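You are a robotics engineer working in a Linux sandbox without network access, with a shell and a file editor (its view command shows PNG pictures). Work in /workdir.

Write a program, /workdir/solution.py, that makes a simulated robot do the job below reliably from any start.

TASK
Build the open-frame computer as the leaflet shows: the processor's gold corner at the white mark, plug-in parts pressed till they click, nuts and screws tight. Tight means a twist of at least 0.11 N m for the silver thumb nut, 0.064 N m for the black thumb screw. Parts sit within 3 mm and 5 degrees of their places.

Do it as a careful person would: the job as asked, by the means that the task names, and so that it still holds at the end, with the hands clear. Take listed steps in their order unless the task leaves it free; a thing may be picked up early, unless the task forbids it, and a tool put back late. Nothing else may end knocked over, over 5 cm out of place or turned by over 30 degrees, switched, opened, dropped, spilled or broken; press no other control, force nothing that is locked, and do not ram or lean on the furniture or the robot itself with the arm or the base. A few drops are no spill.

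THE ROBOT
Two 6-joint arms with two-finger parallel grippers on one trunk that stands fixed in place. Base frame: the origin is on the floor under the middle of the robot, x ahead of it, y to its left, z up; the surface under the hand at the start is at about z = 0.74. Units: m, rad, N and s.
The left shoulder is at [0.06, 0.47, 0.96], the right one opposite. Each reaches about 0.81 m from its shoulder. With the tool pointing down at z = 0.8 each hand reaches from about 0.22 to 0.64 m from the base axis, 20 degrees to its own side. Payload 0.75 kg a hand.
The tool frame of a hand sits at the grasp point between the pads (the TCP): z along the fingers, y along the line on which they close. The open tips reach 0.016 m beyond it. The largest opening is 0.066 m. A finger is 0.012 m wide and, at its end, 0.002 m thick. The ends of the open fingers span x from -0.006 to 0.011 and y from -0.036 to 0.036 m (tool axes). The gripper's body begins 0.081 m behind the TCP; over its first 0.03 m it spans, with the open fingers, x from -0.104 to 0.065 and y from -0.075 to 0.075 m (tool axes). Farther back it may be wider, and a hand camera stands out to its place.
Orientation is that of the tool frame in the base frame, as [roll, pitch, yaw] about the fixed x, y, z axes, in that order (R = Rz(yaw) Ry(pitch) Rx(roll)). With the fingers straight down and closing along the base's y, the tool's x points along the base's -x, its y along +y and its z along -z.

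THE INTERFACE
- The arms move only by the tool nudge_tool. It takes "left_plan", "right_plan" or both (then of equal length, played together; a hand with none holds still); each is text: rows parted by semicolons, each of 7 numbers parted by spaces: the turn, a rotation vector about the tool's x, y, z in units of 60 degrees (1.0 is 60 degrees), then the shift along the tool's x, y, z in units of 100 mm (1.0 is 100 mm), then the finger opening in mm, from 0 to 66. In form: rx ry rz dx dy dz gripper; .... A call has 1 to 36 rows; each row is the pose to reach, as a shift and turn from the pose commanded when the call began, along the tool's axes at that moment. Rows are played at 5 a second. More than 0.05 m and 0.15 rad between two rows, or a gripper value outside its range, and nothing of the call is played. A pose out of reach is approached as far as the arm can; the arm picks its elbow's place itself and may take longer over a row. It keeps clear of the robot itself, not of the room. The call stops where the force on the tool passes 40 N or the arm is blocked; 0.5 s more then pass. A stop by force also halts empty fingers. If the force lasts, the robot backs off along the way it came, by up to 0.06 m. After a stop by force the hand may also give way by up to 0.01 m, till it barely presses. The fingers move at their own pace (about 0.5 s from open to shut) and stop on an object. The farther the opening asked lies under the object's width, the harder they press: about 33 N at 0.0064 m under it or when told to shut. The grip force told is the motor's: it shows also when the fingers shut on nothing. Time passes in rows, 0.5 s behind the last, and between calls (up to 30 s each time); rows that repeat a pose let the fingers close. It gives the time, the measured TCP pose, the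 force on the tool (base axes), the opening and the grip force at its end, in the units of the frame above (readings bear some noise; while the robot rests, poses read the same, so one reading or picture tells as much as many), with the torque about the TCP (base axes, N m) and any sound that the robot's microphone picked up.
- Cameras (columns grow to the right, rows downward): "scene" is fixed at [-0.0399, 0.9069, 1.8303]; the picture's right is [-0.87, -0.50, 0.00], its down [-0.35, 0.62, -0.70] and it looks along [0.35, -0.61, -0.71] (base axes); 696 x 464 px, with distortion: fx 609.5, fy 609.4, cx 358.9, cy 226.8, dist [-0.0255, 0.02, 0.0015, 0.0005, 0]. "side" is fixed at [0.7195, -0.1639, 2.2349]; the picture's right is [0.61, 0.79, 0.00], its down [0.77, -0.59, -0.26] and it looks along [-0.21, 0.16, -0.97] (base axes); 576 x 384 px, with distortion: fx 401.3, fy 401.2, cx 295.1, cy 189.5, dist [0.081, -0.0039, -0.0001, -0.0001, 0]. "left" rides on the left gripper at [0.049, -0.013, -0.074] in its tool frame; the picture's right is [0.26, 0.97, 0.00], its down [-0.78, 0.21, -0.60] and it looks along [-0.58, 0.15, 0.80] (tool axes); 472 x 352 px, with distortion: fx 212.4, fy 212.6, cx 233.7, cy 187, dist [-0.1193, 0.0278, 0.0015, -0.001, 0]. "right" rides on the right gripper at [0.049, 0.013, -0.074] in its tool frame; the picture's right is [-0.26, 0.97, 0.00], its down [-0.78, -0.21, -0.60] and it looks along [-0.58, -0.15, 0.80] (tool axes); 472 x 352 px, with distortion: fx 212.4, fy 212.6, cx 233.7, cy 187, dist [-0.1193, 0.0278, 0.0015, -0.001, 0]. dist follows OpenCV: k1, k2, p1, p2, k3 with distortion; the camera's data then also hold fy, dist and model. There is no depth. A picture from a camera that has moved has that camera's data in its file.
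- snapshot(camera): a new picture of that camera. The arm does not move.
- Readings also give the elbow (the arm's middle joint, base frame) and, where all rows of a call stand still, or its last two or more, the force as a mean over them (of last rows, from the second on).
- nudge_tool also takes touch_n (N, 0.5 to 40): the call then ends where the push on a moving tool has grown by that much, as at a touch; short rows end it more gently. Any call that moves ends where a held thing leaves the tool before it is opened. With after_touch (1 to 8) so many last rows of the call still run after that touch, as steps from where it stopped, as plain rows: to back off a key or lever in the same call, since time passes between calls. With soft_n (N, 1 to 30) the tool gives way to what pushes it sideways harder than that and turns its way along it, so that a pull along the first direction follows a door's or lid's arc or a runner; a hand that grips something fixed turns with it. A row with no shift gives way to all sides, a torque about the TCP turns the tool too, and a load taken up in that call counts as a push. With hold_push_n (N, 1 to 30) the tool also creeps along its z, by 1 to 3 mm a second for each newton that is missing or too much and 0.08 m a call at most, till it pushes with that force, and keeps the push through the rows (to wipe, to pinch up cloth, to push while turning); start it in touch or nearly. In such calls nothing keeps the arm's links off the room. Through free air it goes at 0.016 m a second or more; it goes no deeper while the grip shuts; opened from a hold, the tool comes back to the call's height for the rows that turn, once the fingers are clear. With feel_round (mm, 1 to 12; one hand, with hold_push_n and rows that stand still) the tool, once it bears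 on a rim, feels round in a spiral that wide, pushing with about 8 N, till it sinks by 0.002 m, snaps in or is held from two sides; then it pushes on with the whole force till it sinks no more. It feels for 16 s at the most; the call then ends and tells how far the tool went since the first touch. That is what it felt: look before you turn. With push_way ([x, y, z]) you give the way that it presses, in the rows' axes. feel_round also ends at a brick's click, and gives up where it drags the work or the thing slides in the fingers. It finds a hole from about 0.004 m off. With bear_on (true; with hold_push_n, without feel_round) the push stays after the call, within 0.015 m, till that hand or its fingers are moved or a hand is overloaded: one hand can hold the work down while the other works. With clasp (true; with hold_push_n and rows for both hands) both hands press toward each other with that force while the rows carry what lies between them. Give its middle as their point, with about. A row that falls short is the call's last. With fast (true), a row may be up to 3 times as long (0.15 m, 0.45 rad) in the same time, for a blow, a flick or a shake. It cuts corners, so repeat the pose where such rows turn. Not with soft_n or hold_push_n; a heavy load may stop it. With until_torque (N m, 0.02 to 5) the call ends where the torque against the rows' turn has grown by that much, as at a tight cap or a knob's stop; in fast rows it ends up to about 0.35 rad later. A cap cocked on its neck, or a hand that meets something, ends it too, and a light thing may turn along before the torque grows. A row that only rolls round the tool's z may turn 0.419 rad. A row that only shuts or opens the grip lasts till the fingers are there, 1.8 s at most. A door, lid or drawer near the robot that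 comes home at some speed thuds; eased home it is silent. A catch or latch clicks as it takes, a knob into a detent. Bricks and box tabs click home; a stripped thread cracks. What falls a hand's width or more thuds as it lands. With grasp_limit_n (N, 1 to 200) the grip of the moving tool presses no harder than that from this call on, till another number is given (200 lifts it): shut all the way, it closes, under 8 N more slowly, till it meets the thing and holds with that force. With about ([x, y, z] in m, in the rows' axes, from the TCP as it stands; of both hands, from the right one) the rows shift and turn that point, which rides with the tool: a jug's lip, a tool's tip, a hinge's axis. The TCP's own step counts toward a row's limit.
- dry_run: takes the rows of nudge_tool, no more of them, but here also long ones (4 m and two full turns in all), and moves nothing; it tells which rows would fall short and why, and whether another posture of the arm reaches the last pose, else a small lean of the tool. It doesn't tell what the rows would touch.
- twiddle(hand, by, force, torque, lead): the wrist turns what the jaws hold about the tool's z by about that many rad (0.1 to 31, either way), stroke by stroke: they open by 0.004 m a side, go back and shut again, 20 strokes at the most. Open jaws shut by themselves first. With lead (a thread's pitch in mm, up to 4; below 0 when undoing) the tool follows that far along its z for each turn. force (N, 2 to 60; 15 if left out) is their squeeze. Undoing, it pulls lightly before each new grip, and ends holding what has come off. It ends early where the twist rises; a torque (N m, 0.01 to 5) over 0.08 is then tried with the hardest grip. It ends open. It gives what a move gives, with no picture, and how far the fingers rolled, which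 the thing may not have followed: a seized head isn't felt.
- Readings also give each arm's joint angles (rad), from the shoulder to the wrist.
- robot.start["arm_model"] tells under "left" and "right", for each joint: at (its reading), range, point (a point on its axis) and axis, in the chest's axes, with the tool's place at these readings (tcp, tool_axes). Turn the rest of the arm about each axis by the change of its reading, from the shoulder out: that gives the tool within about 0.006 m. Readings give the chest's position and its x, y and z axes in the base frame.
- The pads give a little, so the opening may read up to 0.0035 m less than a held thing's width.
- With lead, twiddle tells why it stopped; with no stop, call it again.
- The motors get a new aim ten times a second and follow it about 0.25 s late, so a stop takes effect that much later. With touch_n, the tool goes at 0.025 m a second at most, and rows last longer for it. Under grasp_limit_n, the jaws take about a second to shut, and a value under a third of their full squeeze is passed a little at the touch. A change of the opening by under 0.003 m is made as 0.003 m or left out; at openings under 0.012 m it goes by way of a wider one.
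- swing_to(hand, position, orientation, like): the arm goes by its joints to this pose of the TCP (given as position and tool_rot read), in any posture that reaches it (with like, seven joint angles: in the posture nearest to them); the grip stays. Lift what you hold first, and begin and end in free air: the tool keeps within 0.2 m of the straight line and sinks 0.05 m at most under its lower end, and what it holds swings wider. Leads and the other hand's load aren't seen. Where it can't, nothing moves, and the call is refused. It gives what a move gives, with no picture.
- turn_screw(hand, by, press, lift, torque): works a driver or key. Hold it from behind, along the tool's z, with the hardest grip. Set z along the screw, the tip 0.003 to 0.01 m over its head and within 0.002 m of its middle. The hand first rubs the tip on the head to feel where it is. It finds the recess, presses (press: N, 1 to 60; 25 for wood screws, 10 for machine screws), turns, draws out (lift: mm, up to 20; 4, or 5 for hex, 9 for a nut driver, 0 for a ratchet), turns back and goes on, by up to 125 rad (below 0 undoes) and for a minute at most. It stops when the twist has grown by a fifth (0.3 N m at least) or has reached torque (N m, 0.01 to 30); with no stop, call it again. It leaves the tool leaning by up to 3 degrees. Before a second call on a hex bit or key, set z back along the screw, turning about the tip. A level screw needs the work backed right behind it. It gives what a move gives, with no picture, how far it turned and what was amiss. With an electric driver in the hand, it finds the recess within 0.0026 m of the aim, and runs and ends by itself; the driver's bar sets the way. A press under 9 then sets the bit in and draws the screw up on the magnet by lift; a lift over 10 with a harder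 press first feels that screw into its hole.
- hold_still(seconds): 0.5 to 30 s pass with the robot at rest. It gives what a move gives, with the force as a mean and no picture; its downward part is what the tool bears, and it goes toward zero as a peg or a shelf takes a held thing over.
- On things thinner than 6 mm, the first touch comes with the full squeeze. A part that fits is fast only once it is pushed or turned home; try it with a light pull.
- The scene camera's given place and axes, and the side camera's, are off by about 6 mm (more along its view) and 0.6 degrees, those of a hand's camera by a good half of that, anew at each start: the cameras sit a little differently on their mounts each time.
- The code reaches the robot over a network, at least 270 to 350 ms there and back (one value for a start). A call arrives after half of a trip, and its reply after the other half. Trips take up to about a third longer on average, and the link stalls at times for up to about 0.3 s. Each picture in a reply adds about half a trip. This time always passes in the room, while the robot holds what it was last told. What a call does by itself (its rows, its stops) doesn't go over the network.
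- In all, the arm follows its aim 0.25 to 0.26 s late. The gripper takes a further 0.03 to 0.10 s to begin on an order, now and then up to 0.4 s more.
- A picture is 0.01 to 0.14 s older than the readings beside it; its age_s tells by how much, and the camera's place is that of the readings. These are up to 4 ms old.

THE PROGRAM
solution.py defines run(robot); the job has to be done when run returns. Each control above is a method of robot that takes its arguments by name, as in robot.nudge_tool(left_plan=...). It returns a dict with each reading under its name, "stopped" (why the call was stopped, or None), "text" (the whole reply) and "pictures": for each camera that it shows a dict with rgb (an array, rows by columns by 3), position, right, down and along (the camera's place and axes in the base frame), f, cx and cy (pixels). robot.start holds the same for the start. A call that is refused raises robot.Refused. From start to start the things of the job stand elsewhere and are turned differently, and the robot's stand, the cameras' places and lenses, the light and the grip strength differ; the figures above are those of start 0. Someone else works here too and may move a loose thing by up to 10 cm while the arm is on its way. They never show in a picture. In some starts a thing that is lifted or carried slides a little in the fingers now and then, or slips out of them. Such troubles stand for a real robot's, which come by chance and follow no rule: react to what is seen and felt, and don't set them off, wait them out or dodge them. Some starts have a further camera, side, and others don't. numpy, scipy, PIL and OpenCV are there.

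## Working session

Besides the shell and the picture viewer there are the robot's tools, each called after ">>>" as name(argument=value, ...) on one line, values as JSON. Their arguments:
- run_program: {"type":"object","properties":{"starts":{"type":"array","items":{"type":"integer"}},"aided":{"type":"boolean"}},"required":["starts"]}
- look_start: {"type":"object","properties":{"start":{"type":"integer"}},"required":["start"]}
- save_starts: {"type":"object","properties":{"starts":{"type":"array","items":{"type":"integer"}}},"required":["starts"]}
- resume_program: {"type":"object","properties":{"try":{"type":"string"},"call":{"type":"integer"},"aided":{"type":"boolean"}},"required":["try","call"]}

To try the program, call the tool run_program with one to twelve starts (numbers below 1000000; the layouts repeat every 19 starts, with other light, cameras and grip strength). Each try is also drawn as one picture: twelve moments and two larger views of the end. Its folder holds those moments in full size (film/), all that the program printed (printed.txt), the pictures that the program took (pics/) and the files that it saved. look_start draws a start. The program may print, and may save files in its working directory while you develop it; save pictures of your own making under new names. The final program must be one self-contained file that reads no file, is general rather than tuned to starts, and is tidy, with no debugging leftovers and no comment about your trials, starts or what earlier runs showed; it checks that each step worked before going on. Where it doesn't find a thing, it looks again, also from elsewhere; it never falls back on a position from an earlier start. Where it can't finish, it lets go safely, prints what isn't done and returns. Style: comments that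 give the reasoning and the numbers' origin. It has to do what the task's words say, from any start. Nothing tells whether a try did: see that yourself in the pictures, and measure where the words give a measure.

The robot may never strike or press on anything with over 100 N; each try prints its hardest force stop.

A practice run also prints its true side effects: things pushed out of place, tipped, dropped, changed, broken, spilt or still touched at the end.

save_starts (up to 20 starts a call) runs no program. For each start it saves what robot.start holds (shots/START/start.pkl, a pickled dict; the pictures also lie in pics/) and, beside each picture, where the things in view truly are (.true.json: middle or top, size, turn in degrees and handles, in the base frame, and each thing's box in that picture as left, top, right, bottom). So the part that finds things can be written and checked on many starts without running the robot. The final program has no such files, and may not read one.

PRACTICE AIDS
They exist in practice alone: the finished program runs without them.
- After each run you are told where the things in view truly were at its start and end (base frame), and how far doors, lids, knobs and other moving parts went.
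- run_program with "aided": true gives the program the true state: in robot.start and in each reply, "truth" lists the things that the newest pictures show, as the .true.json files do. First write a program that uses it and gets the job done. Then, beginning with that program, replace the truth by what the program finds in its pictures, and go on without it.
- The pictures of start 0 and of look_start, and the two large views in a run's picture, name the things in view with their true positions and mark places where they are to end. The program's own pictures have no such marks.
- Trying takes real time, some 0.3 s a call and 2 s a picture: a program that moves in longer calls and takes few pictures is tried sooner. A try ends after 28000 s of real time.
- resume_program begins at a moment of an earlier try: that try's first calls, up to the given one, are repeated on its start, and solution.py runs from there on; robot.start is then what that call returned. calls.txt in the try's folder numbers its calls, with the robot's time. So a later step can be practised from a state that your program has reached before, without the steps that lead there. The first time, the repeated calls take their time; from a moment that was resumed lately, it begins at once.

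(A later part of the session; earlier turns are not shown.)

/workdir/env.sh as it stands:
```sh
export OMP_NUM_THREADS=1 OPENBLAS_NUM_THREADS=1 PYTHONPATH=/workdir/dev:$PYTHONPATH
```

```bash
cd /workdir; . ./env.sh; sleep 100; cat /tmp/o0 /tmp/o1; ps aux | grep dry | head
```

```text
== layout 17
   0 LEG screw 1 right 10.47 False [-0.07  0.11 -0.99] [-0.12  0.05 -0.99] [ 0.33 -0.28  0.75] [-1.  0.  0.] True
   26 LEG screw 1 right 2.05 True [-0.46  0.21 -0.87] [-0.22  0.84 -0.5 ] [ 0.41 -0.08  0.86] [ 0. -0.  1.] True
   190 LEG screw 2 right 5.73 True [-0.1   0.09 -0.99] [0.   0.99 0.13] [ 0.47 -0.08  0.86] [ 0. -0.  1.] True
sim 358 calls 125 pics 43
== layout 4
   0 LEG screw 1 right 2.02 True [-0.35 -0.36 -0.87] [ 0.01  0.87 -0.5 ] [ 0.45 -0.13  0.86] [ 0. -0.  1.] True
   164 LEG screw 2 right 8.94 False [-0.13 -0.22 -0.97] [-0.25 -0.08 -0.97] [ 0.34 -0.4   0.75] [-1.  0.  0.] True
   194 LEG screw 2 right 2.17 True [-0.36 -0.12 -0.92] [ 0.01  0.92 -0.38] [ 0.51 -0.13  0.86] [ 0. -0.  1.] True
sim 353 calls 124 pics 43
== layout 12
   0 LEG screw 1 right 15.05 True [-0.28  0.51 -0.81] [-0.07  0.86 -0.5 ] [ 0.45 -0.13  0.86] [0. 0. 1.] True
   165 LEG screw 2 right 0.84 True [-0.18 -0.18 -0.97] [ 0.07  0.25 -0.97] [ 0.51 -0.13  0.86] [-0. -0.  1.] True
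sim 330 calls 113 pics 36
== layout 2
   0 LEG fan left 7.08 False [ 0.23  0.28 -0.93] [ 0.32 -0.8  -0.5 ] [0.68 0.37 0.79] [ 0. -1.  0.] True
   36 LEG fan left 1.06 True [ 0.36  0.14 -0.92] [ 0.   -0.38 -0.92] [ 0.33 -0.11  0.87] [ 0. -1.  0.] True
sim 85 calls 27 pics 21
== layout 10
   0 LEG fan left 4.28 True [-0.05 -0.11 -0.99] [ 0.92  0.01 -0.38] [ 0.32 -0.01  0.92] [ 0. -0. -1.] True
sim 43 calls 15 pics 15
== layout 9
   0 LEG graphics card right 25.79 False [ 0.28  0.46 -0.84] [ 0.06  0.03 -1.  ] [ 0.43 -0.54  0.82] [ 0. -1.  0.] False
   41 LEG graphics card right 1.25 True [ 0.38 -0.84 -0.38] [-0.    0.38 -0.92] [ 0.44 -0.02  0.76] [0. 0. 1.] True
sim 87 calls 26 pics 15
== layout 13
   0 LEG graphics card right 22.6 False [ 0.28  0.22 -0.94] [-0.05  0.03 -1.  ] [ 0.52 -0.25  0.82] [ 0. -1.  0.] False
   44 LEG graphics card right 1.23 True [ 0.45  0.8  -0.38] [ 0.    0.38 -0.92] [ 0.44 -0.02  0.76] [0. 0. 1.] True
sim 97 calls 29 pics 15
== layout 18
   0 LEG cooler left 17.06 False [ 0.02 -0.01 -1.  ] [-0. -0. -1.] [0.43 0.54 0.86] [ 0.  0. -1.] False
   34 LEG cooler left 13.81 False [-0.34  0.18 -0.92] [ 0.26 -0.89 -0.38] [0.56 0.33 0.79] [ 0. -1.  0.] True
   78 LEG cooler left 9.27 False [-0.  0. -1.] [-0.  0. -1.] [0.66 0.24 0.79] [ 0. -1.  0.] True
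   127 LEG cooler left 3.08 True [ 0.5  -0.78 -0.38] [ 0.    0.38 -0.92] [0.31 0.04 0.77] [0. 0. 1.] True
  cpu 35.2 cooler
sim 175 calls 54 pics 27
== layout 3
   0 LEG cooler left 23.75 False [ 0.01 -0.04 -1.  ] [ 0.  0. -1.] [0.56 0.55 0.86] [ 0.  0. -1.] False
   39 LEG cooler left 21.56 False [-0.    0.5  -0.87] [ 0.57 -0.65 -0.5 ] [0.6  0.38 0.79] [0. 1. 0.] True
   73 LEG cooler left 12.77 False [ 0.08 -0.1  -0.99] [-0.13  0.04 -0.99] [0.63 0.5  0.79] [0. 1. 0.] True
   121 LEG cooler left 1.77 True [ 0.25 -0.07 -0.97] [ 0.   -0.97 -0.26] [0.35 0.04 0.77] [0. 0. 1.] True
  cpu 34.8 cooler
sim 161 calls 52 pics 27
== layout 11
   0 LEG cooler left 17.98 False [ 0.16 -0.13 -0.98] [ 0. -0. -1.] [0.53 0.5  0.86] [ 0.  0. -1.] False
   38 LEG cooler left 11.73 False [ 0.07  0.38 -0.92] [-0.02  0.92 -0.38] [0.54 0.47 0.79] [0. 1. 0.] True
   83 LEG cooler left 6.0 False [-0.  0. -1.] [-0. -0. -1.] [0.54 0.57 0.79] [0. 1. 0.] True
   134 LEG cooler left 1.44 True [ 0.1   0.86 -0.5 ] [ 0.   -0.5  -0.87] [ 0.35 -0.01  0.77] [0. 0. 1.] True
  cpu 26.6 cooler
sim 176 calls 53 pics 27
== layout 17
   0 LEG cooler left 18.64 False [ 0.07 -0.08 -0.99] [-0. -0. -1.] [0.56 0.51 0.86] [ 0.  0. -1.] False
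   36 LEG cooler left 15.91 False [-0.21  0.32 -0.92] [ 0.7  -0.6  -0.38] [0.58 0.45 0.79] [ 0. -1.  0.] True
   79 LEG cooler left 10.57 False [-0.  0. -1.] [-0.  0. -1.] [0.66 0.24 0.79] [ 0. -1.  0.] True
   130 LEG cooler left 3.45 True [ 0.5  -0.78 -0.38] [ 0.    0.38 -0.92] [0.31 0.04 0.77] [0. 0. 1.] True
  cpu 34.2 cooler
sim 179 calls 54 pics 27
== layout 4
   0 LEG cooler left 17.77 False [ 0.06 -0.09 -0.99] [ 0.  0. -1.] [0.45 0.51 0.86] [ 0.  0. -1.] False
   34 LEG cooler left 11.78 False [-0.37  0.08 -0.92] [-0.02  0.92 -0.38] [0.54 0.47 0.79] [0. 1. 0.] True
   78 LEG cooler left 6.09 False [-0.  0. -1.] [-0. -0. -1.] [0.54 0.57 0.79] [0. 1. 0.] True
   129 LEG cooler left 1.54 True [ 0.04  0.38 -0.92] [-0.01 -0.92 -0.38] [ 0.35 -0.01  0.77] [0. 0. 1.] True
  cpu 32.5 cooler
sim 168 calls 53 pics 27
agent    11724  0.0  0.0   4320  2660 ?        S    16:59   0:00 grep dry
```

```bash
cd /workdir; cat src/c_parts.py
```

```text
# ----------------------------------------------------------------------------------------------
# The things. Sizes (mm) are measured from close pictures. Each is drawn as it stands in the
# finished computer: x away from the robot, the cards' rail toward -y, the origin at its foot.
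# ----------------------------------------------------------------------------------------------

def slot(length, inner, outer, top):
    """A white slot along y."""
    return fence('white', inner, length - 2, outer - inner, (18.7, top)) + box('grey', inner, length - 2, (18.7, 20.7))


def crosswise(solids):
    return [(points[:, [1, 0, 2]], material) for points, material in solids]


def bracket(y):
    """A card's metal end plate, and the tab on it whose screw hole lies at y."""
    return placed(box('metal', (-1.8, 18.2), (-9.5, 12.5), (104.5, 106)) + box('metal', (-1.8, 18.2), (12.5, 13.5), (8.4, 106))
                  + rod('black', (8.1, 0), 2.8, (104.4, 106.1), sides=12), (0, y, 0))


def fan_housing(sides=24):
    """A square with a round hole, cut into convex pieces."""
    a = np.arange(sides + 1) * 2 * np.pi / sides
    way = np.c_[np.cos(a), np.sin(a)]
    inner, outer = way * 43.1 + (0, 46), way / np.abs(way).max(1, keepdims=True) * 46 + (0, 46)
    return sum((prism('white', [*inner[k:k + 2], *outer[k:k + 2]], (-12.5, 12.5), axis=0) for k in range(sides)), [])


def cradle(thickness):
    """Two posts that hold a card upright, and the bar that it stands on."""
    return (box('mat', (-7.2, -4.3), 6, (6, 43)) + box('mat', (thickness + 1, thickness + 4), 6, (6, 43))
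            + box('mat', (-1, thickness), 6, (6, 19.7)))


# The frame's origin lies on the table under the middle of the processor's socket.
FRAME = Shape(
    box('metal', (-78.9, 183), (-139.8, 184.4), (0, 8.8)) + box('board', (-69.2, 173), (-101.4, 141.5), (10.4, 18.7))
    + box('grey', 23.5, 23.5, (18.7, 21.2)) + box('gold', 17.8, 17.8, (21.2, 21.4))
    + mirrored(box('white', (20.7, 23.6), (11.7, 23.6), (21.2, 24)) + box('white', (11.7, 20.7), (20.7, 23.6), (21.2, 24)), 0, 1)
    + mirrored(rod('metal', (0, 44), 5.4, (18.7, 23.6)) + rod('metal', (0, 44), 1.9, (23, 36.7), sides=12), 1)
    + prism('white', [(-39, 39), (-21.1, 39), (-39, 21.1)], (18.7, 18.9))
    + placed(rod('white', (-43.9, 30), 2.8, (18.7, 23.8), sides=12) + box('grey', (-62.7, -52.7), (25, 35.1), (18.7, 23.8)),
             *[(0, -13 * k, 0) for k in range(7)])
    + placed(box('blue', 11.1, 39.6, (18.7, 21.3))
             + mirrored(box('black', 14.4, (41.2, 43.3), (18.7, 24.7))
                        + mirrored(box('black', (11.5, 14.4), (30, 41.2), (18.7, 24.7)), 0), 1), (53, 0, 0))
    + placed(slot(48, 2.8, 4.3, 25.8), (90, -8, 0)) + placed(slot(16.1, 2.8, 4.3, 25.8), (153, -39.8, 0))
    + placed(crosswise(slot(69.3, 2, 4.5, 24.7)) + mirrored(box('white', (67.2, 69.8), 1.2, (18.7, 33.9)), 0),
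             (5, 92.2, 0), (5, 118.2, 0))
    + box('metal', (114.6, 155.1), (85.2, 125.2), (18.7, 23.3)) + box('metal', (-62, 44.9), (-102.7, -81.6), (18.7, 45.6))
    + placed(fence('black', 36.3, 4.7, 3.6, (9, 29.4)), (115, 166.1, 0))
    + box('metal', (67, 183), (-128.5, -106.7), (111.3, 123))
    + placed(box('metal', 5.7, 6.5, (9, 111.3)), (74, -117.6, 0), (176.8, -117.6, 0))
    + placed(rod('black', (0, -116.6), 2, (123, 123.1), sides=12), (98, 0, 0), (160.5, 0, 0))
    + placed(rod('white', (0, 0), 3.4, (18.7, 19.2), sides=12), *itertools.product((-62.8, 69.8, 166.7), (-69.8, 135.1), [0])))

LEFT_TRAY = Shape(
    box('mat', 150, 115, (0, 6)) + placed(box('mat', 12, 12, (6, 14)), (-115, 55, 0))
    + placed(fence('mat', 13.8, 47.6, 2.2, (6, 17.2)), (10, 50, 0)) + placed(fence('mat', 17.8, 18.5, 2, (6, 13)), (114.5, 50, 0))
    + placed(fence('mat', 36.5, 4.8, 2, (6, 26.4)), (100, -75, 0))
    + placed(mirrored(box('mat', 14.5, (41.5, 43.5), (6, 9)) + mirrored(box('mat', (12.5, 14.5), (31, 41.5), (6, 9)), 0), 1), (-55, 55, 0))
    + placed(fence('mat', 68.8, 1.8, 1.8, (6, 15.2)), (-50, -40, 0), (-50, -88, 0)))

RIGHT_TRAY = Shape(
    box('mat', 150, 115, (0, 6)) + placed(box('mat', 11.8, 34.8, (6, 17)), (-115.8, -55, 0))
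    + placed(rod('mat', (0, 0), 1.6, (6, 13.5), sides=8), (-120, 85, 0), (-120, 35, 0))
    + placed(box('mat', 16, 30, (6, 14)), (-50, 45, 0))
    + placed(cradle(12.6), (20.1, -59.8, 0), (20.1, 25.5, 0)) + placed(cradle(33.9), (90.6, -56.9, 0), (90.6, 82.8, 0)))

PROCESSOR = Shape(
    box('board', 20, 20, (0, 1.8)) + prism('gold', [(-20, 20), (-20, 10), (-10, 20)], (0.5, 1.9))
    + prism('metal', [(17.1, 17.1), (17.1, -17.1), (-17.1, -17.1), (-17.1, 10.4), (-10.4, 17.1)], (1.6, 5)))

SOCKET_FRAME = Shape(mirrored(box('red', (18.5, 27), 55, (0, 6)), 0)
                     + mirrored(box('red', 18.5, (18.5, 55), (0, 6)) + rod('black', (0, 44), 2.6, (5, 6.1), sides=12), 1))

NUT = Shape(rod('metal', (0, 0), 8.9, (4, 14)) + rod('metal', (0, 0), 5.1, (0.1, 4), end_radius=8.9)
            + rod('black', (0, 0), 2, (0, 14.1), sides=12))

SHIELD = Shape(box('gold', 11, 40, (0, 5.5)) + placed(box('gold', 1, 40, (5.5, 13)), *[(5 * k, 0, 0) for k in range(-2, 3)]))

MEMORY = Shape(box('board', 66.6, 0.8, (0, 35.3)) + box('navy', 62.1, 3.5, (9.4, 39.3)) + box('white', 51, 3.4, (39.3, 39.5)))

COOLER = Shape(
    box('fins', 22, 46, (34, 119)) + box('grey', 22, 46, (119, 120.5)) + box('copper', 17, 17, (0, 12))
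    + placed(mirrored(rod('copper', (0, 26), 3, (120.5, 122), sides=12) + rod('copper', (0, 26), 2.8, (22.6, 34), sides=8)
                      + prism('copper', [(14, 12), (15.2, 10.5), (28.8, 22.6), (23.2, 24.6)], (-2.8, 2.8), axis=0), 1),
             (-11, 0, 0), (0, 0, 0), (11, 0, 0))
    + mirrored(box('black', (-51, -12), (46.5, 49.5), (28, 63)) + box('black', (-51, -22), (36, 46.5), (28, 31))
               + box('black', (-51, -49), (39, 46.5), (31, 63)), 1))

FAN = Shape(fan_housing() + rod('white', (0, 46), 16.9, (-11.3, 12.5), axis=0) + rod('sky', (0, 46), 42, (-6.2, 2.5), axis=0))

SOUND_CARD = Shape(bracket(-76.8) + box('teal', (-2.8, -0.8), (-57.4, 47.9), (16.7, 79)) + box('gold', 0.85, 12.5, (0, 8.6))
                   + box('black', 0.8, (-63.3, 49.6), (8.6, 80.5)) + box('teal', (0.8, 12.4), (-60.6, 49.6), (13, 80.5)))

GRAPHICS_CARD = Shape(
    bracket(-108.6) + box('orange', (-3, -0.8), (-89.4, 74.6), (16.8, 104.8)) + box('black', 0.8, (-95.1, 75.5), (8.6, 106))
    + box('orange', (0.8, 33.6), (-92.2, 75.5), (12.8, 105.5)) + box('gold', 0.85, 45, (0, 8.6))
    + rod('black', (0, 59.3), 39.9, (30, 33.7), axis=0, sides=24) + rod('orange', (0, 59.3), 15.3, (30, 33.9), axis=0))

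SCREW = Shape(rod('black', (0, 0), 6.8, (13.4, 23)) + rod('black', (0, 0), 4, (9.4, 13.4), sides=12)
              + rod('metal', (0, 0), 1.9, (0.2, 9.4), sides=12))

DISK = Shape(box('purple', 35, 3.5, (0, 100)) + box('white', 27.6, 3.6, (37.2, 88.5)))

# Two bystanders that are tall enough to be in the way: an A3 sheet that leans back by 30 degrees, and a cloth.
LEAFLET = Shape(prism('white', [(0, 0), (148, 257), (152, 255), (150, 0)], (-212, 212), axis=1))
CLOTH = Shape(rod('teal', (0, 0), 105, (0, 45)) + rod('teal', (0, 0), 105, (45, 90), end_radius=60))

# In the base frame: the table, and the beam over its edge that the arms stand on, with their two pedestals.
TABLE_TOP = Shape(box('wood', (170, 1050), 800, (700, 740)))
STAND = Shape(box('hand', (-50, 183), 640, (769, 836))
              + mirrored(rod('hand', (60, 470), 110, (832, 850)) + rod('hand', (60, 470), 65, (850, 990)), 1))

# The hand in its tool frame; the finger is drawn shut, on the +y side.
FINGER = ([(np.array([(-1.1, 0, 16), (9.3, 0, 16), (-1.1, 0.2, 16), (9.3, 0.2, 16), (-22.9, 6, -45), (26.5, 6, -45),
                      (20.6, 28.7, -45), (-19, 28.7, -45)]), 'hand')]
          + rod('hand', (16.7, -51.4), 11.5, (6.1, 24.7), axis=1) + box('hand', (-23, 22), (6.5, 25), (-81, -45)))
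TIP = Z * 16 * MM
PAD = box('hand', (-6, 10), (0, 3), (8, 16))
BODY = Shape(box('hand', (-20, 25), 76, (-104, -80)) + box('hand', (25, 68), 30, (-100, -70))
             + box('hand', (-32, 17), 22, (-130, -82)) + box('hand', (-110, -32), 27, (-138, -95))
             + rod('hand', (0, 0), 33, (-230, -130), sides=8))


@functools.lru_cache(maxsize=8)
def fingers(opening_mm):
    return Shape(mirrored(placed(FINGER, (0, opening_mm / 2, 0)), 1))


# hand is the hand's pose in the part's frame as it shuts, carried the same once the part is off the table.
Grip = collections.namedtuple('Grip', 'hand carried width price')


def pinch(point, across, width, way=-Z, swing=45, beyond=6, price=0.0):
    """Grips on a point (mm) that close along across, and come along way or up to swing degrees off it.

    The tips reach beyond mm past the point.
    """
    grips = []
    for angle, side in itertools.product(np.arange(-swing, swing + 1, 7.5), (1, -1)):
        y, z = side * unit(across), turn(unit(across) * angle * DEG) @ unit(way)
        hand = pose(np.c_[np.cross(y, z), y, z], np.array(point) * MM) @ at(0, 0, beyond - 16)
        if beyond == 0:  # Then it is the corners of a leaning hand's tips that come down to the point.
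            hand = moved(hand, -unit(way) * max(np.array([-6, 6]) * (hand[:3, 0] @ unit(way))) * MM)
        grips.append(Grip(hand, hand, width * MM, price + (angle / 40) ** 2))
    return grips


def repeated(grips, turns):
    """The grips, carried over to other sides of a part."""
    return [grip._replace(hand=hand, carried=hand) for grip in grips for hand in turns @ grip.hand]


def round_grips(height, width, beyond, length):
    """Grips on the thick end of a nut or screw: from all sides when it stands, and to 5.2 mm under its axis when it lies.

    Beside a wall a finger may only find room nearer to the thin end, with the hand leaning away, or at the two ends.
    """
    return (repeated(pinch((0, 0, height), X, width, swing=30, beyond=beyond), pose(rz(np.arange(0, 180, 15))))
            + pinch((5.2, 0, height), Y, width, X, 60, 0) + pinch((5.2, 0, height - 3), Y, width, X, 45, 0, 1)
            + repeated(pinch((2.8, 0, height), Y, width, X, 45, 0, 1.5), pose(rz(np.array([-20, 20]))))
            + [grip for aside in (-2.5, 0, 2.5) for grip in pinch((5.2, aside, length / 2), Z, length, X, 15, 0, 2 + abs(aside) / 3)])


def dangling(point, centre, across, width, ways, beyond, leans=(0,), price=1.0):
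    """Grips so far from the centre of mass that the part swings down under them when it is lifted.

    On a thin tab the hand may also lean out of its plane.
    """
    down = np.subtract(centre, point) * (1 - np.abs(across))
    hung = itertools.cycle(pinch(point, across, width, down, 0, beyond))
    grips = zip((grip for way in ways for grip in pinch(point, across, width, way, 45, beyond, price)), hung)
    return [Grip(turned(grip.hand, grip.hand[:3, 0] * lean * DEG, np.array(point) * MM), last.hand, grip.width,
                 grip.price + (lean / 15) ** 2) for grip, last in grips for lean in leans]


class Part:
    """A kind of thing.

    rests are its own directions that may point up when it lies loose, stands those in which it
    may be set down to change the grip, and likes the turns that leave it as it was.
    """

    def __init__(self, shape, mass=0.0, rests=(Z,), stands=(Z,), centre=None, grips=(), likes=(), round=False):
        self.shape, self.mass, self.loose, self.round = shape, mass, mass > 0, round
        self.rests, self.stands, self.grips = np.array(rests), stands, grips
        self.centre = shape.centre if centre is None else np.array(centre) * MM
        self.likes = np.array([np.eye(4), *(turned(np.eye(4), w, shape.centre) for w in likes)])

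    def cloud(self):
        return self.shape.cloud(max(3 * MM, self.shape.radius / 11))


HALF_TURN, QUARTER_TURNS = [Z * np.pi], X * np.pi / 2 * np.arange(4)[:, None]
PARTS = {
    'frame': Part(FRAME), 'left tray': Part(LEFT_TRAY), 'right tray': Part(RIGHT_TRAY),
    'leaflet': Part(LEAFLET), 'cloth': Part(CLOTH, round=True),
    'processor': Part(PROCESSOR, 0.03, grips=pinch((0, 0, 3), X, 34.2, beyond=0) + pinch((0, 0, 3), Y, 34.2, beyond=0)),
    'socket frame': Part(SOCKET_FRAME, 0.03, grips=pinch((0, 0, 3), X, 54, beyond=4) + pinch((0, 0, 1.4), X, 54, beyond=0, price=1),
                         likes=HALF_TURN),
    'nut': Part(NUT, 0.02, stands=(Z, -X), centre=(0, 0, 8), grips=round_grips(8.8, 17.4, 4, 14), round=True),
    'heat shield': Part(SHIELD, 0.03, (Z, X), grips=pinch((0, 0, 3.5), X, 22, beyond=0), likes=HALF_TURN),
    'memory': Part(MEMORY, 0.04, (Z, Y), (), grips=pinch((0, 0, 28), Y, 7, beyond=10), likes=HALF_TURN),
    'cooler': Part(COOLER, 0.3, (unit([0.89, 0, -0.45]), Z, Y, -Y, -X, -Z, unit([0.64, 0, 0.77])), (Y, -Y, -Z, Z), (0, 0, 68),
                   pinch((0, 0, 100), X, 44, beyond=12) + pinch((0, 0, 50), X, 44, Z, 30, 12, 0.5)
                   + pinch((0, 20, 84), X, 44, -Y, 45, 12, 0.5) + pinch((0, -20, 84), X, 44, Y, 45, 12, 0.5)
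                   + dangling((0, 0, 5), (0, 0, 68), Y, 34, [unit([-1, 0, 0.5])], 5)),
    # A fan that lies flat is too wide for the hand, and is taken by the wall of its housing.
    'fan': Part(FAN, 0.08, (Z, X, -X), (Z, Y, -Z, -Y), likes=QUARTER_TURNS[1:], grips=repeated(
        pinch((0, 0, 88), X, 25, beyond=4) + pinch((5, 0, 90.5), Z, 3, -X, 30, 0, 1) + pinch((-7, 0, 90.5), Z, 3, X, 30, 0, 1),
        turned(np.eye(4), QUARTER_TURNS, FAN.centre))),
    'sound card': Part(SOUND_CARD, 0.1, (Z, X, -X, -Y), (-Y,), (5, -10, 48), pinch((4.8, -5, 64), X, 15.2, beyond=12)
                       + dangling((8.5, -77.5, 105.2), (5, -10, 48), Z, 1.5, [X, -X], 5, (-20, 0, 20))),
    'graphics card': Part(GRAPHICS_CARD, 0.3, (X, -X, Z, -Y, unit([1, 0, 1]), unit([-1, 0, 1]), unit([-1, 0, 2])), (-Y,), (15, -10, 58),
                          pinch((15.3, -8, 85), X, 36.6, beyond=12) + pinch((15.3, -32, 82), X, 36.6, beyond=12, price=0.5)
                          + dangling((8.5, -109.3, 105.2), (15, -10, 58), Z, 1.5, [X, -X], 5, (-20, 0, 20))
                          + dangling((8.5, -114.5, 105.2), (15, -10, 58), Z, 1.5, [X, -X], 5, (-20, 0, 20), 2)),
    'screw': Part(SCREW, 0.01, stands=(-X,), centre=(0, 0, 17), round=True,
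                  grips=round_grips(18, 14, 3, 23) + pinch((5.2, 0, 2), Y, 3.8, X, 45, 0, 0.5)),
    'disk': Part(DISK, 0.06, (Z, Y), (), grips=pinch((0, 0, 82), Y, 7, beyond=12), likes=HALF_TURN)}
```

```bash
cd /workdir; . ./env.sh; rm -rf dev/src_bak_028; cp -r src dev/src_bak_028; python3 dev/build.py dev/wrap.py dev/x7.py
```

```text
NO ATTR reshape 605
2758 lines
```

>>> run_program(starts=[133,134,135,136,137,138,142,143,145,146,150,151], aided=true)

```text
start 133: the program ran to its end; ended at 3054 s after 1159 calls; force stops 1, the hardest at 48 N; side effects: none; picture: runs/028_start133/film.png
truly, at the start (base frame, m): processor middle [0.284, 0.387, 0.756], turned -90.0 degrees; red socket frame middle [0.362, -0.255, 0.757], turned -90.0 degrees; cooler fan middle [0.409, 0.383, 0.792], turned -90.0 degrees; silver thumb nut middle [0.289, -0.178, 0.749], turned -22.0 degrees; silver thumb nut middle [0.303, -0.228, 0.753], turned 112.0 degrees; gold heat shield middle [0.344, 0.387, 0.752], turned -90.0 degrees; memory module middle [0.349, 0.292, 0.765], turned -90.0 degrees; memory module middle [0.35, 0.244, 0.765], turned -90.0 degrees; tower cooler middle [0.71, 0.345, 0.776], turned 101.0 degrees; sound card middle [0.439, -0.328, 0.8], turned -90.0 degrees; graphics card middle [0.606, -0.264, 0.762], turned -96.0 degrees; black thumb screw middle [0.263, -0.358, 0.753], turned 54.0 degrees; black thumb screw middle [0.312, -0.406, 0.753], turned 115.0 degrees; purple system disk middle [0.499, 0.258, 0.796], turned -90.0 degrees; open computer frame middle [0.407, 0.01, 0.801], turned -90.0 degrees; card holder middle [0.412, -0.3, 0.761], turned -90.0 degrees
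truly, at the end (base frame, m): processor middle [0.355, -0.012, 0.763], turned -90.0 degrees; red socket frame middle [0.355, -0.012, 0.767], turned 90.0 degrees; cooler fan middle [0.319, -0.012, 0.844], turned -90.0 degrees; silver thumb nut middle [0.354, 0.032, 0.777], turned -102.0 degrees; silver thumb nut middle [0.355, -0.056, 0.777], turned 83.0 degrees; gold heat shield middle [0.629, 0.158, 0.746], turned -72.0 degrees; memory module middle [0.359, 0.079, 0.78], turned -90.0 degrees; memory module middle [0.359, 0.106, 0.779], turned -90.0 degrees; tower cooler middle [0.34, -0.012, 0.827], turned -90.0 degrees; sound card middle [0.515, -0.07, 0.812], turned -90.0 degrees; graphics card middle [0.46, -0.041, 0.812], turned -90.0 degrees; black thumb screw middle [0.492, -0.216, 0.751], turned -11.0 degrees; black thumb screw middle [0.453, -0.129, 0.868], turned 5.0 degrees; purple system disk middle [0.469, 0.154, 0.8], turned -90.0 degrees; memory holder middle [0.402, 0.332, 0.754], turned -90.0 degrees; green jack plug middle [0.517, 0.498, 0.747], turned -101.0 degrees
heat shield: something is in the way of the hand; trying again
heat shield: something is in the way of the hand; trying again
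heat shield: something is in the way of the hand; trying again
heat shield: something is in the way of the hand; trying again
heat shield: something is in the way of the hand; trying again
heat shield: something is in the way of the hand; trying again
heat shield: something is in the way of the hand; trying again
memory 1: something is in the way of the hand; trying again
memory 1: something is in the way of the hand; trying again
memory 1: something is in the way of the hand; trying again
cooler: the cooler is not where it was; trying again
cooler: the cooler is not where it was; trying again
cooler: no place to look from; trying again
graphics card: something is in the way of the hand; trying again
screw 2: the fingers do not hold the part; trying again
screw 2: stopped in row 4 (right hand): the held thing left the tool; the commanded pose is now the measured one; trying again
screw 2: no way to take the screw to its place; trying again
screw 2: no way to take the screw to its place; trying again
failed: ['heat shield', 'screw 2']

start 134: the program ran to its end; ended at 2492 s after 952 calls; force stops 1, the hardest at 54 N; side effects: none; picture: runs/028_start134/film.png
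truly, at the start (base frame, m): processor middle [0.3, 0.277, 0.756], turned -88.0 degrees; red socket frame middle [0.372, -0.366, 0.757], turned -95.0 degrees; cooler fan middle [0.425, 0.277, 0.792], turned -88.0 degrees; silver thumb nut middle [0.32, -0.307, 0.753], turned 43.0 degrees; silver thumb nut middle [0.273, -0.358, 0.753], turned -89.0 degrees; gold heat shield middle [0.36, 0.279, 0.752], turned -88.0 degrees; memory module middle [0.368, 0.184, 0.765], turned -88.0 degrees; memory module middle [0.37, 0.137, 0.765], turned -88.0 degrees; tower cooler middle [0.601, 0.292, 0.776], turned 79.0 degrees; sound card middle [0.443, -0.445, 0.8], turned -95.0 degrees; graphics card middle [0.508, -0.294, 0.778], turned 173.0 degrees; black thumb screw middle [0.301, -0.435, 0.759], turned -95.0 degrees; black thumb screw middle [0.27, -0.479, 0.753], turned 62.0 degrees; purple system disk middle [0.52, 0.155, 0.796], turned -88.0 degrees; open computer frame middle [0.407, -0.09, 0.801], turned -90.0 degrees; card holder middle [0.418, -0.415, 0.761], turned -95.0 degrees
truly, at the end (base frame, m): processor middle [0.355, -0.111, 0.763], turned -89.0 degrees; red socket frame middle [0.355, -0.112, 0.767], turned -89.0 degrees; cooler fan middle [0.321, -0.112, 0.844], turned -89.0 degrees; silver thumb nut middle [0.356, -0.155, 0.777], turned 12.0 degrees; silver thumb nut middle [0.354, -0.067, 0.777], turned 132.0 degrees; gold heat shield middle [0.408, -0.11, 0.768], turned 91.0 degrees; memory module middle [0.359, -0.019, 0.779], turned 91.0 degrees; memory module middle [0.358, 0.007, 0.78], turned 91.0 degrees; tower cooler middle [0.34, -0.111, 0.827], turned -89.0 degrees; sound card middle [0.516, -0.166, 0.812], turned -89.0 degrees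; graphics card middle [0.461, -0.139, 0.812], turned -89.0 degrees; black thumb screw middle [0.518, -0.225, 0.868], turned 143.0 degrees; black thumb screw middle [0.455, -0.226, 0.868], turned -121.0 degrees; purple system disk middle [0.468, 0.057, 0.8], turned -89.0 degrees; card holder middle [0.417, -0.416, 0.761], turned -95.0 degrees; yellow jack plug middle [0.517, 0.468, 0.747], turned -114.0 degrees
cooler: the cooler is not where it was; trying again
graphics card: something is in the way of the hand; trying again
screw 1: stopped in row 1 (right hand): the force on the tool passed its limit at 54 N (the readings are from after the stop); the commanded pose is now the measured one; trying again
screw 2: something is in the way of the hand; trying again
failed: []

start 135: the program ran to its end; ended at 2687 s after 1038 calls; force stops 0; side effects: none; picture: runs/028_start135/film.png
truly, at the start (base frame, m): processor middle [0.297, 0.325, 0.756], turned -90.0 degrees; red socket frame middle [0.362, -0.305, 0.757], turned -90.0 degrees; cooler fan middle [0.593, 0.296, 0.786], turned -94.0 degrees; silver thumb nut middle [0.286, -0.243, 0.753], turned -34.0 degrees; silver thumb nut middle [0.292, -0.315, 0.753], turned -90.0 degrees; gold heat shield middle [0.357, 0.325, 0.752], turned -90.0 degrees; memory module middle [0.362, 0.23, 0.765], turned -90.0 degrees; memory module middle [0.362, 0.182, 0.765], turned -90.0 degrees; tower cooler middle [0.512, 0.32, 0.807], turned -90.0 degrees; sound card middle [0.439, -0.378, 0.8], turned -90.0 degrees; graphics card middle [0.57, -0.351, 0.764], turned 171.0 degrees; black thumb screw middle [0.271, -0.373, 0.753], turned -146.0 degrees; black thumb screw middle [0.255,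 -0.415, 0.747], turned -68.0 degrees; purple system disk middle [0.512, 0.195, 0.796], turned -90.0 degrees; open computer frame middle [0.407, -0.04, 0.801], turned -90.0 degrees; card holder middle [0.412, -0.35, 0.761], turned -90.0 degrees
truly, at the end (base frame, m): processor middle [0.354, -0.064, 0.763], turned -89.0 degrees; red socket frame middle [0.355, -0.063, 0.767], turned -89.0 degrees; cooler fan middle [0.318, -0.064, 0.844], turned -89.0 degrees; silver thumb nut middle [0.353, -0.02, 0.777], turned -149.0 degrees; silver thumb nut middle [0.354, -0.108, 0.777], turned 173.0 degrees; gold heat shield middle [0.407, -0.063, 0.768], turned 91.0 degrees; memory module middle [0.358, 0.028, 0.779], turned 91.0 degrees; memory module middle [0.358, 0.054, 0.779], turned -89.0 degrees; tower cooler middle [0.339, -0.064, 0.827], turned -89.0 degrees; sound card middle [0.515, -0.12, 0.812], turned -89.0 degrees; graphics card middle [0.284, -0.499, 0.836], turned -95.0 degrees; black thumb screw middle [0.453, -0.18, 0.868], turned -76.0 degrees; black thumb screw middle [0.255, -0.415, 0.747], turned -68.0 degrees; purple system disk middle [0.467, 0.103, 0.8], turned -89.0 degrees; card holder middle [0.413, -0.351, 0.761], turned -90.0 degrees; green jack plug middle [0.517, 0.448, 0.747], turned -101.0 degrees
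sound card: something is in the way of the hand; trying again
sound card: something is in the way of the hand; trying again
sound card: something is in the way of the hand; trying again
sound card: something is in the way of the hand; trying again
graphics card: something is in the way of the hand; trying again
graphics card: something is in the way of the hand; trying again
graphics card: something is in the way of the hand; trying again
graphics card: something is in the way of the hand; trying again
graphics card: something is in the way of the hand; trying again
graphics card: something is in the way of the hand; trying again
graphics card: something is in the way of the hand; trying again
screw 2: the fingers do not hold the part; trying again
screw 2: something is in the way of the hand; trying again
screw 2: something is in the way of the hand; trying again
screw 2: something is in the way of the hand; trying again
screw 2: something is in the way of the hand; trying again
screw 2: something is in the way of the hand; trying again
failed: ['graphics card', 'screw 2']

start 136: the program ran to its end; ended at 2959 s after 1170 calls; force stops 0; side effects: none; picture: runs/028_start136/film.png
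truly, at the start (base frame, m): processor middle [0.297, 0.425, 0.756], turned -90.0 degrees; red socket frame middle [0.362, -0.205, 0.757], turned -90.0 degrees; cooler fan middle [0.422, 0.42, 0.792], turned -90.0 degrees; silver thumb nut middle [0.271, -0.159, 0.753], turned -69.0 degrees; silver thumb nut middle [0.299, -0.207, 0.753], turned 61.0 degrees; gold heat shield middle [0.357, 0.425, 0.752], turned -90.0 degrees; memory module middle [0.362, 0.33, 0.765], turned -90.0 degrees; memory module middle [0.362, 0.282, 0.765], turned -90.0 degrees; tower cooler middle [0.563, 0.471, 0.778], turned -27.0 degrees; sound card middle [0.439, -0.278, 0.8], turned -90.0 degrees; graphics card middle [0.592, -0.281, 0.763], turned 112.0 degrees; black thumb screw middle [0.31, -0.247, 0.753], turned -43.0 degrees; black thumb screw middle [0.297, -0.332, 0.759], turned -90.0 degrees; purple system disk middle [0.512, 0.295, 0.796], turned -90.0 degrees; open computer frame middle [0.407, 0.06, 0.801], turned -90.0 degrees; card holder middle [0.412, -0.25, 0.761], turned -90.0 degrees
truly, at the end (base frame, m): processor middle [0.354, 0.037, 0.763], turned -90.0 degrees; red socket frame middle [0.353, 0.036, 0.767], turned -90.0 degrees; cooler fan middle [0.319, 0.036, 0.844], turned -90.0 degrees; silver thumb nut middle [0.354, 0.081, 0.777], turned 119.0 degrees; silver thumb nut middle [0.354, -0.007, 0.777], turned 180.0 degrees; gold heat shield middle [0.407, 0.037, 0.768], turned -90.0 degrees; memory module middle [0.359, 0.128, 0.779], turned -90.0 degrees; memory module middle [0.359, 0.156, 0.779], turned -90.0 degrees; tower cooler middle [0.339, 0.037, 0.827], turned -90.0 degrees; sound card middle [0.515, -0.021, 0.812], turned -89.0 degrees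; graphics card middle [0.382, -0.459, 0.836], turned -7.0 degrees; black thumb screw middle [0.452, -0.08, 0.868], turned 162.0 degrees; black thumb screw middle [0.515, -0.127, 0.747], turned 91.0 degrees; purple system disk middle [0.469, 0.203, 0.8], turned -90.0 degrees; memory holder middle [0.411, 0.371, 0.754], turned -90.0 degrees; blue jack plug middle [0.517, -0.523, 0.747], turned 94.0 degrees
heat shield: something is in the way of the hand; trying again
heat shield: something is in the way of the hand; trying again
cooler: something is in the way of the hand; trying again
cooler: something is in the way of the hand; trying again
graphics card: the fingers do not hold the part; trying again
graphics card: the fingers do not hold the part; trying again
graphics card: the fingers do not hold the part; trying again
graphics card: something is in the way of the hand; trying again
graphics card: something is in the way of the hand; trying again
graphics card: something is in the way of the hand; trying again
graphics card: something is in the way of the hand; trying again
screw 2: something is in the way of the hand; trying again
screw 2: something is in the way of the hand; trying again
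screw 2: something is in the way of the hand; trying again
screw 2: something is in the way of the hand; trying again
screw 2: something is in the way of the hand; trying again
screw 2: something is in the way of the hand; trying again
screw 2: something is in the way of the hand; trying again
failed: ['graphics card', 'screw 2']

start 137: the program ran to its end; ended at 3367 s after 1308 calls; force stops 1, the hardest at 47 N; side effects: none; picture: runs/028_start137/film.png
truly, at the start (base frame, m): processor middle [0.297, 0.375, 0.756], turned -90.0 degrees; red socket frame middle [0.362, -0.255, 0.757], turned -90.0 degrees; cooler fan middle [0.422, 0.37, 0.792], turned -90.0 degrees; silver thumb nut middle [0.267, -0.209, 0.753], turned -107.0 degrees; silver thumb nut middle [0.253, -0.286, 0.748], turned -5.0 degrees; gold heat shield middle [0.357, 0.375, 0.752], turned -90.0 degrees; memory module middle [0.362, 0.28, 0.765], turned -90.0 degrees; memory module middle [0.362, 0.232, 0.765], turned -90.0 degrees; tower cooler middle [0.554, 0.398, 0.781], turned -105.0 degrees; sound card middle [0.439, -0.328, 0.8], turned -90.0 degrees; graphics card middle [0.594, -0.293, 0.763], turned -134.0 degrees; black thumb screw middle [0.222, -0.322, 0.747], turned 136.0 degrees; black thumb screw middle [0.248, -0.4, 0.747], turned 149.0 degrees; purple system disk middle [0.512, 0.245, 0.796], turned -90.0 degrees; card holder middle [0.412, -0.3, 0.761], turned -90.0 degrees; open computer frame middle [0.407, 0.01, 0.801], turned -90.0 degrees
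truly, at the end (base frame, m): processor middle [0.355, -0.012, 0.763], turned -90.0 degrees; red socket frame middle [0.354, -0.013, 0.767], turned -90.0 degrees; cooler fan middle [0.32, -0.012, 0.844], turned -90.0 degrees; silver thumb nut middle [0.355, 0.032, 0.777], turned 99.0 degrees; silver thumb nut middle [0.355, -0.056, 0.777], turned 137.0 degrees; gold heat shield middle [0.627, 0.199, 0.746], turned 6.0 degrees; memory module middle [0.36, 0.08, 0.779], turned 90.0 degrees; memory module middle [0.36, 0.105, 0.78], turned -90.0 degrees; tower cooler middle [0.34, -0.012, 0.827], turned -90.0 degrees; sound card middle [0.515, -0.07, 0.812], turned -90.0 degrees; graphics card middle [0.46, -0.042, 0.812], turned -90.0 degrees; black thumb screw middle [0.452, -0.129, 0.868], turned -82.0 degrees; black thumb screw middle [0.515, -0.129, 0.868], turned 54.0 degrees; purple system disk middle [0.47, 0.154, 0.8], turned -90.0 degrees; memory holder middle [0.412, 0.321, 0.754], turned -90.0 degrees; card holder middle [0.411, -0.3, 0.761], turned -90.0 degrees
heat shield: something is in the way of the hand; trying again
heat shield: something is in the way of the hand; trying again
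heat shield: something is in the way of the hand; trying again
heat shield: something is in the way of the hand; trying again
heat shield: something is in the way of the hand; trying again
heat shield: something is in the way of the hand; trying again
heat shield: something is in the way of the hand; trying again
sound card: something is in the way of the hand; trying again
sound card: something is in the way of the hand; trying again
sound card: something is in the way of the hand; trying again
sound card: something is in the way of the hand; trying again
sound card: something is in the way of the hand; trying again
sound card: something is in the way of the hand; trying again
graphics card: stopped in row 4 (right hand): the held thing left the tool; the commanded pose is now the measured one; trying again
graphics card: something is in the way of the hand; trying again
graphics card: something is in the way of the hand; trying again
graphics card: something is in the way of the hand; trying again
graphics card: something is in the way of the hand; trying again
screw 1: stopped in row 1 (right hand): the force on the tool passed its limit at 47 N (the readings are from after the stop); the commanded pose is now the measured one; trying again
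screw 2: something is in the way of the hand; trying again
failed: ['heat shield', 'screw 2']

start 138: the program ran to its end; ended at 2684 s after 1003 calls; force stops 0; side effects: none; picture: runs/028_start138/film.png
truly, at the start (base frame, m): processor middle [0.275, 0.284, 0.756], turned -93.0 degrees; red socket frame middle [0.376, -0.359, 0.757], turned -87.0 degrees; cooler fan middle [0.4, 0.273, 0.792], turned -93.0 degrees; silver thumb nut middle [0.281, -0.28, 0.749], turned 4.0 degrees; silver thumb nut middle [0.307, -0.372, 0.753], turned -87.0 degrees; gold heat shield middle [0.335, 0.281, 0.752], turned -93.0 degrees; memory module middle [0.336, 0.186, 0.765], turned -93.0 degrees; memory module middle [0.334, 0.138, 0.765], turned -93.0 degrees; tower cooler middle [0.539, 0.321, 0.781], turned 146.0 degrees; sound card middle [0.457, -0.428, 0.8], turned -87.0 degrees; graphics card middle [0.657, -0.459, 0.758], turned -74.0 degrees; black thumb screw middle [0.253, -0.434, 0.747], turned -90.0 degrees; black thumb screw middle [0.285, -0.479, 0.753], turned -13.0 degrees; purple system disk middle [0.484, 0.144, 0.796], turned -93.0 degrees; open computer frame middle [0.407, -0.09, 0.801], turned -90.0 degrees; memory holder middle [0.388, 0.223, 0.754], turned -93.0 degrees
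truly, at the end (base frame, m): processor middle [0.354, -0.112, 0.763], turned -90.0 degrees; red socket frame middle [0.354, -0.112, 0.767], turned -90.0 degrees; cooler fan middle [0.319, -0.111, 0.844], turned -90.0 degrees; silver thumb nut middle [0.354, -0.068, 0.777], turned -71.0 degrees; silver thumb nut middle [0.354, -0.156, 0.777], turned -139.0 degrees; gold heat shield middle [0.407, -0.112, 0.768], turned -90.0 degrees; memory module middle [0.359, -0.019, 0.779], turned 90.0 degrees; memory module middle [0.359, 0.007, 0.779], turned 90.0 degrees; tower cooler middle [0.34, -0.112, 0.827], turned -90.0 degrees; sound card middle [0.515, -0.17, 0.812], turned -90.0 degrees; graphics card middle [0.634, -0.479, 0.758], turned -78.0 degrees; black thumb screw middle [0.515, -0.229, 0.868], turned -123.0 degrees; black thumb screw middle [0.452, -0.229, 0.868], turned -77.0 degrees; purple system disk middle [0.469, 0.054, 0.8], turned -90.0 degrees; card holder middle [0.426, -0.402, 0.761], turned -87.0 degrees; yellow jack plug middle [0.517, 0.468, 0.747], turned -114.0 degrees
cooler: the cooler is not where it was; trying again
graphics card: the graphics card is not where it was; trying again
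graphics card: the fingers do not hold the part; trying again
graphics card: the fingers do not hold the part; trying again
graphics card: the fingers do not hold the part; trying again
graphics card: the fingers do not hold the part; trying again
graphics card: the fingers do not hold the part; trying again
graphics card: the fingers do not hold the part; trying again
screw 2: something is in the way of the hand; trying again
failed: ['graphics card']

start 142: the program ran to its end; ended at 1058 s after 388 calls; force stops 0; side effects: none; picture: runs/028_start142/film.png
truly, at the start (base frame, m): processor middle [0.295, 0.385, 0.756], turned -91.0 degrees; red socket frame middle [0.362, -0.255, 0.757], turned -90.0 degrees; cooler fan middle [0.42, 0.377, 0.792], turned -91.0 degrees; silver thumb nut middle [0.243, -0.197, 0.749], turned -87.0 degrees; silver thumb nut middle [0.294, -0.281, 0.753], turned 134.0 degrees; gold heat shield middle [0.355, 0.384, 0.752], turned -91.0 degrees; memory module middle [0.358, 0.289, 0.765], turned -91.0 degrees; memory module middle [0.357, 0.241, 0.765], turned -91.0 degrees; tower cooler middle [0.6, 0.349, 0.78], turned -24.0 degrees; sound card middle [0.439, -0.328, 0.8], turned -90.0 degrees; graphics card middle [0.572, -0.27, 0.764], turned 19.0 degrees; black thumb screw middle [0.269, -0.331, 0.753], turned 61.0 degrees; black thumb screw middle [0.328, -0.4, 0.753], turned 13.0 degrees; purple system disk middle [0.508, 0.251, 0.796], turned -91.0 degrees; open computer frame middle [0.407, 0.01, 0.801], turned -90.0 degrees; card holder middle [0.412, -0.3, 0.761], turned -90.0 degrees
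truly, at the end (base frame, m): processor middle [0.354, -0.012, 0.763], turned -90.0 degrees; red socket frame middle [0.354, -0.013, 0.767], turned 90.0 degrees; cooler fan middle [0.42, 0.377, 0.792], turned -91.0 degrees; silver thumb nut middle [0.283, -0.452, 0.747], turned 13.0 degrees; silver thumb nut middle [0.355, -0.056, 0.777], turned -21.0 degrees; gold heat shield middle [0.355, 0.384, 0.752], turned -91.0 degrees; memory module middle [0.358, 0.289, 0.765], turned -91.0 degrees; memory module middle [0.357, 0.241, 0.765], turned -91.0 degrees; tower cooler middle [0.6, 0.349, 0.78], turned -24.0 degrees; sound card middle [0.439, -0.328, 0.8], turned -90.0 degrees; graphics card middle [0.572, -0.27, 0.764], turned 19.0 degrees; black thumb screw middle [0.269, -0.331, 0.753], turned 61.0 degrees; black thumb screw middle [0.328, -0.4, 0.753], turned 13.0 degrees; purple system disk middle [0.508, 0.251, 0.796], turned -91.0 degrees; memory holder middle [0.409, 0.328, 0.754], turned -91.0 degrees; card holder middle [0.412, -0.3, 0.761], turned -90.0 degrees
nut 2: something is in the way of the hand; trying again
nut 2: something is in the way of the hand; trying again
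nut 2: something is in the way of the hand; trying again
nut 2: something is in the way of the hand; trying again
nut 2: something is in the way of the hand; trying again
nut 2: something is in the way of the hand; trying again
nut 2: something is in the way of the hand; trying again
failed: ['nut 2']

start 143: the program ran to its end; ended at 2934 s after 1120 calls; force stops 1, the hardest at 40 N; side effects: none; picture: runs/028_start143/film.png
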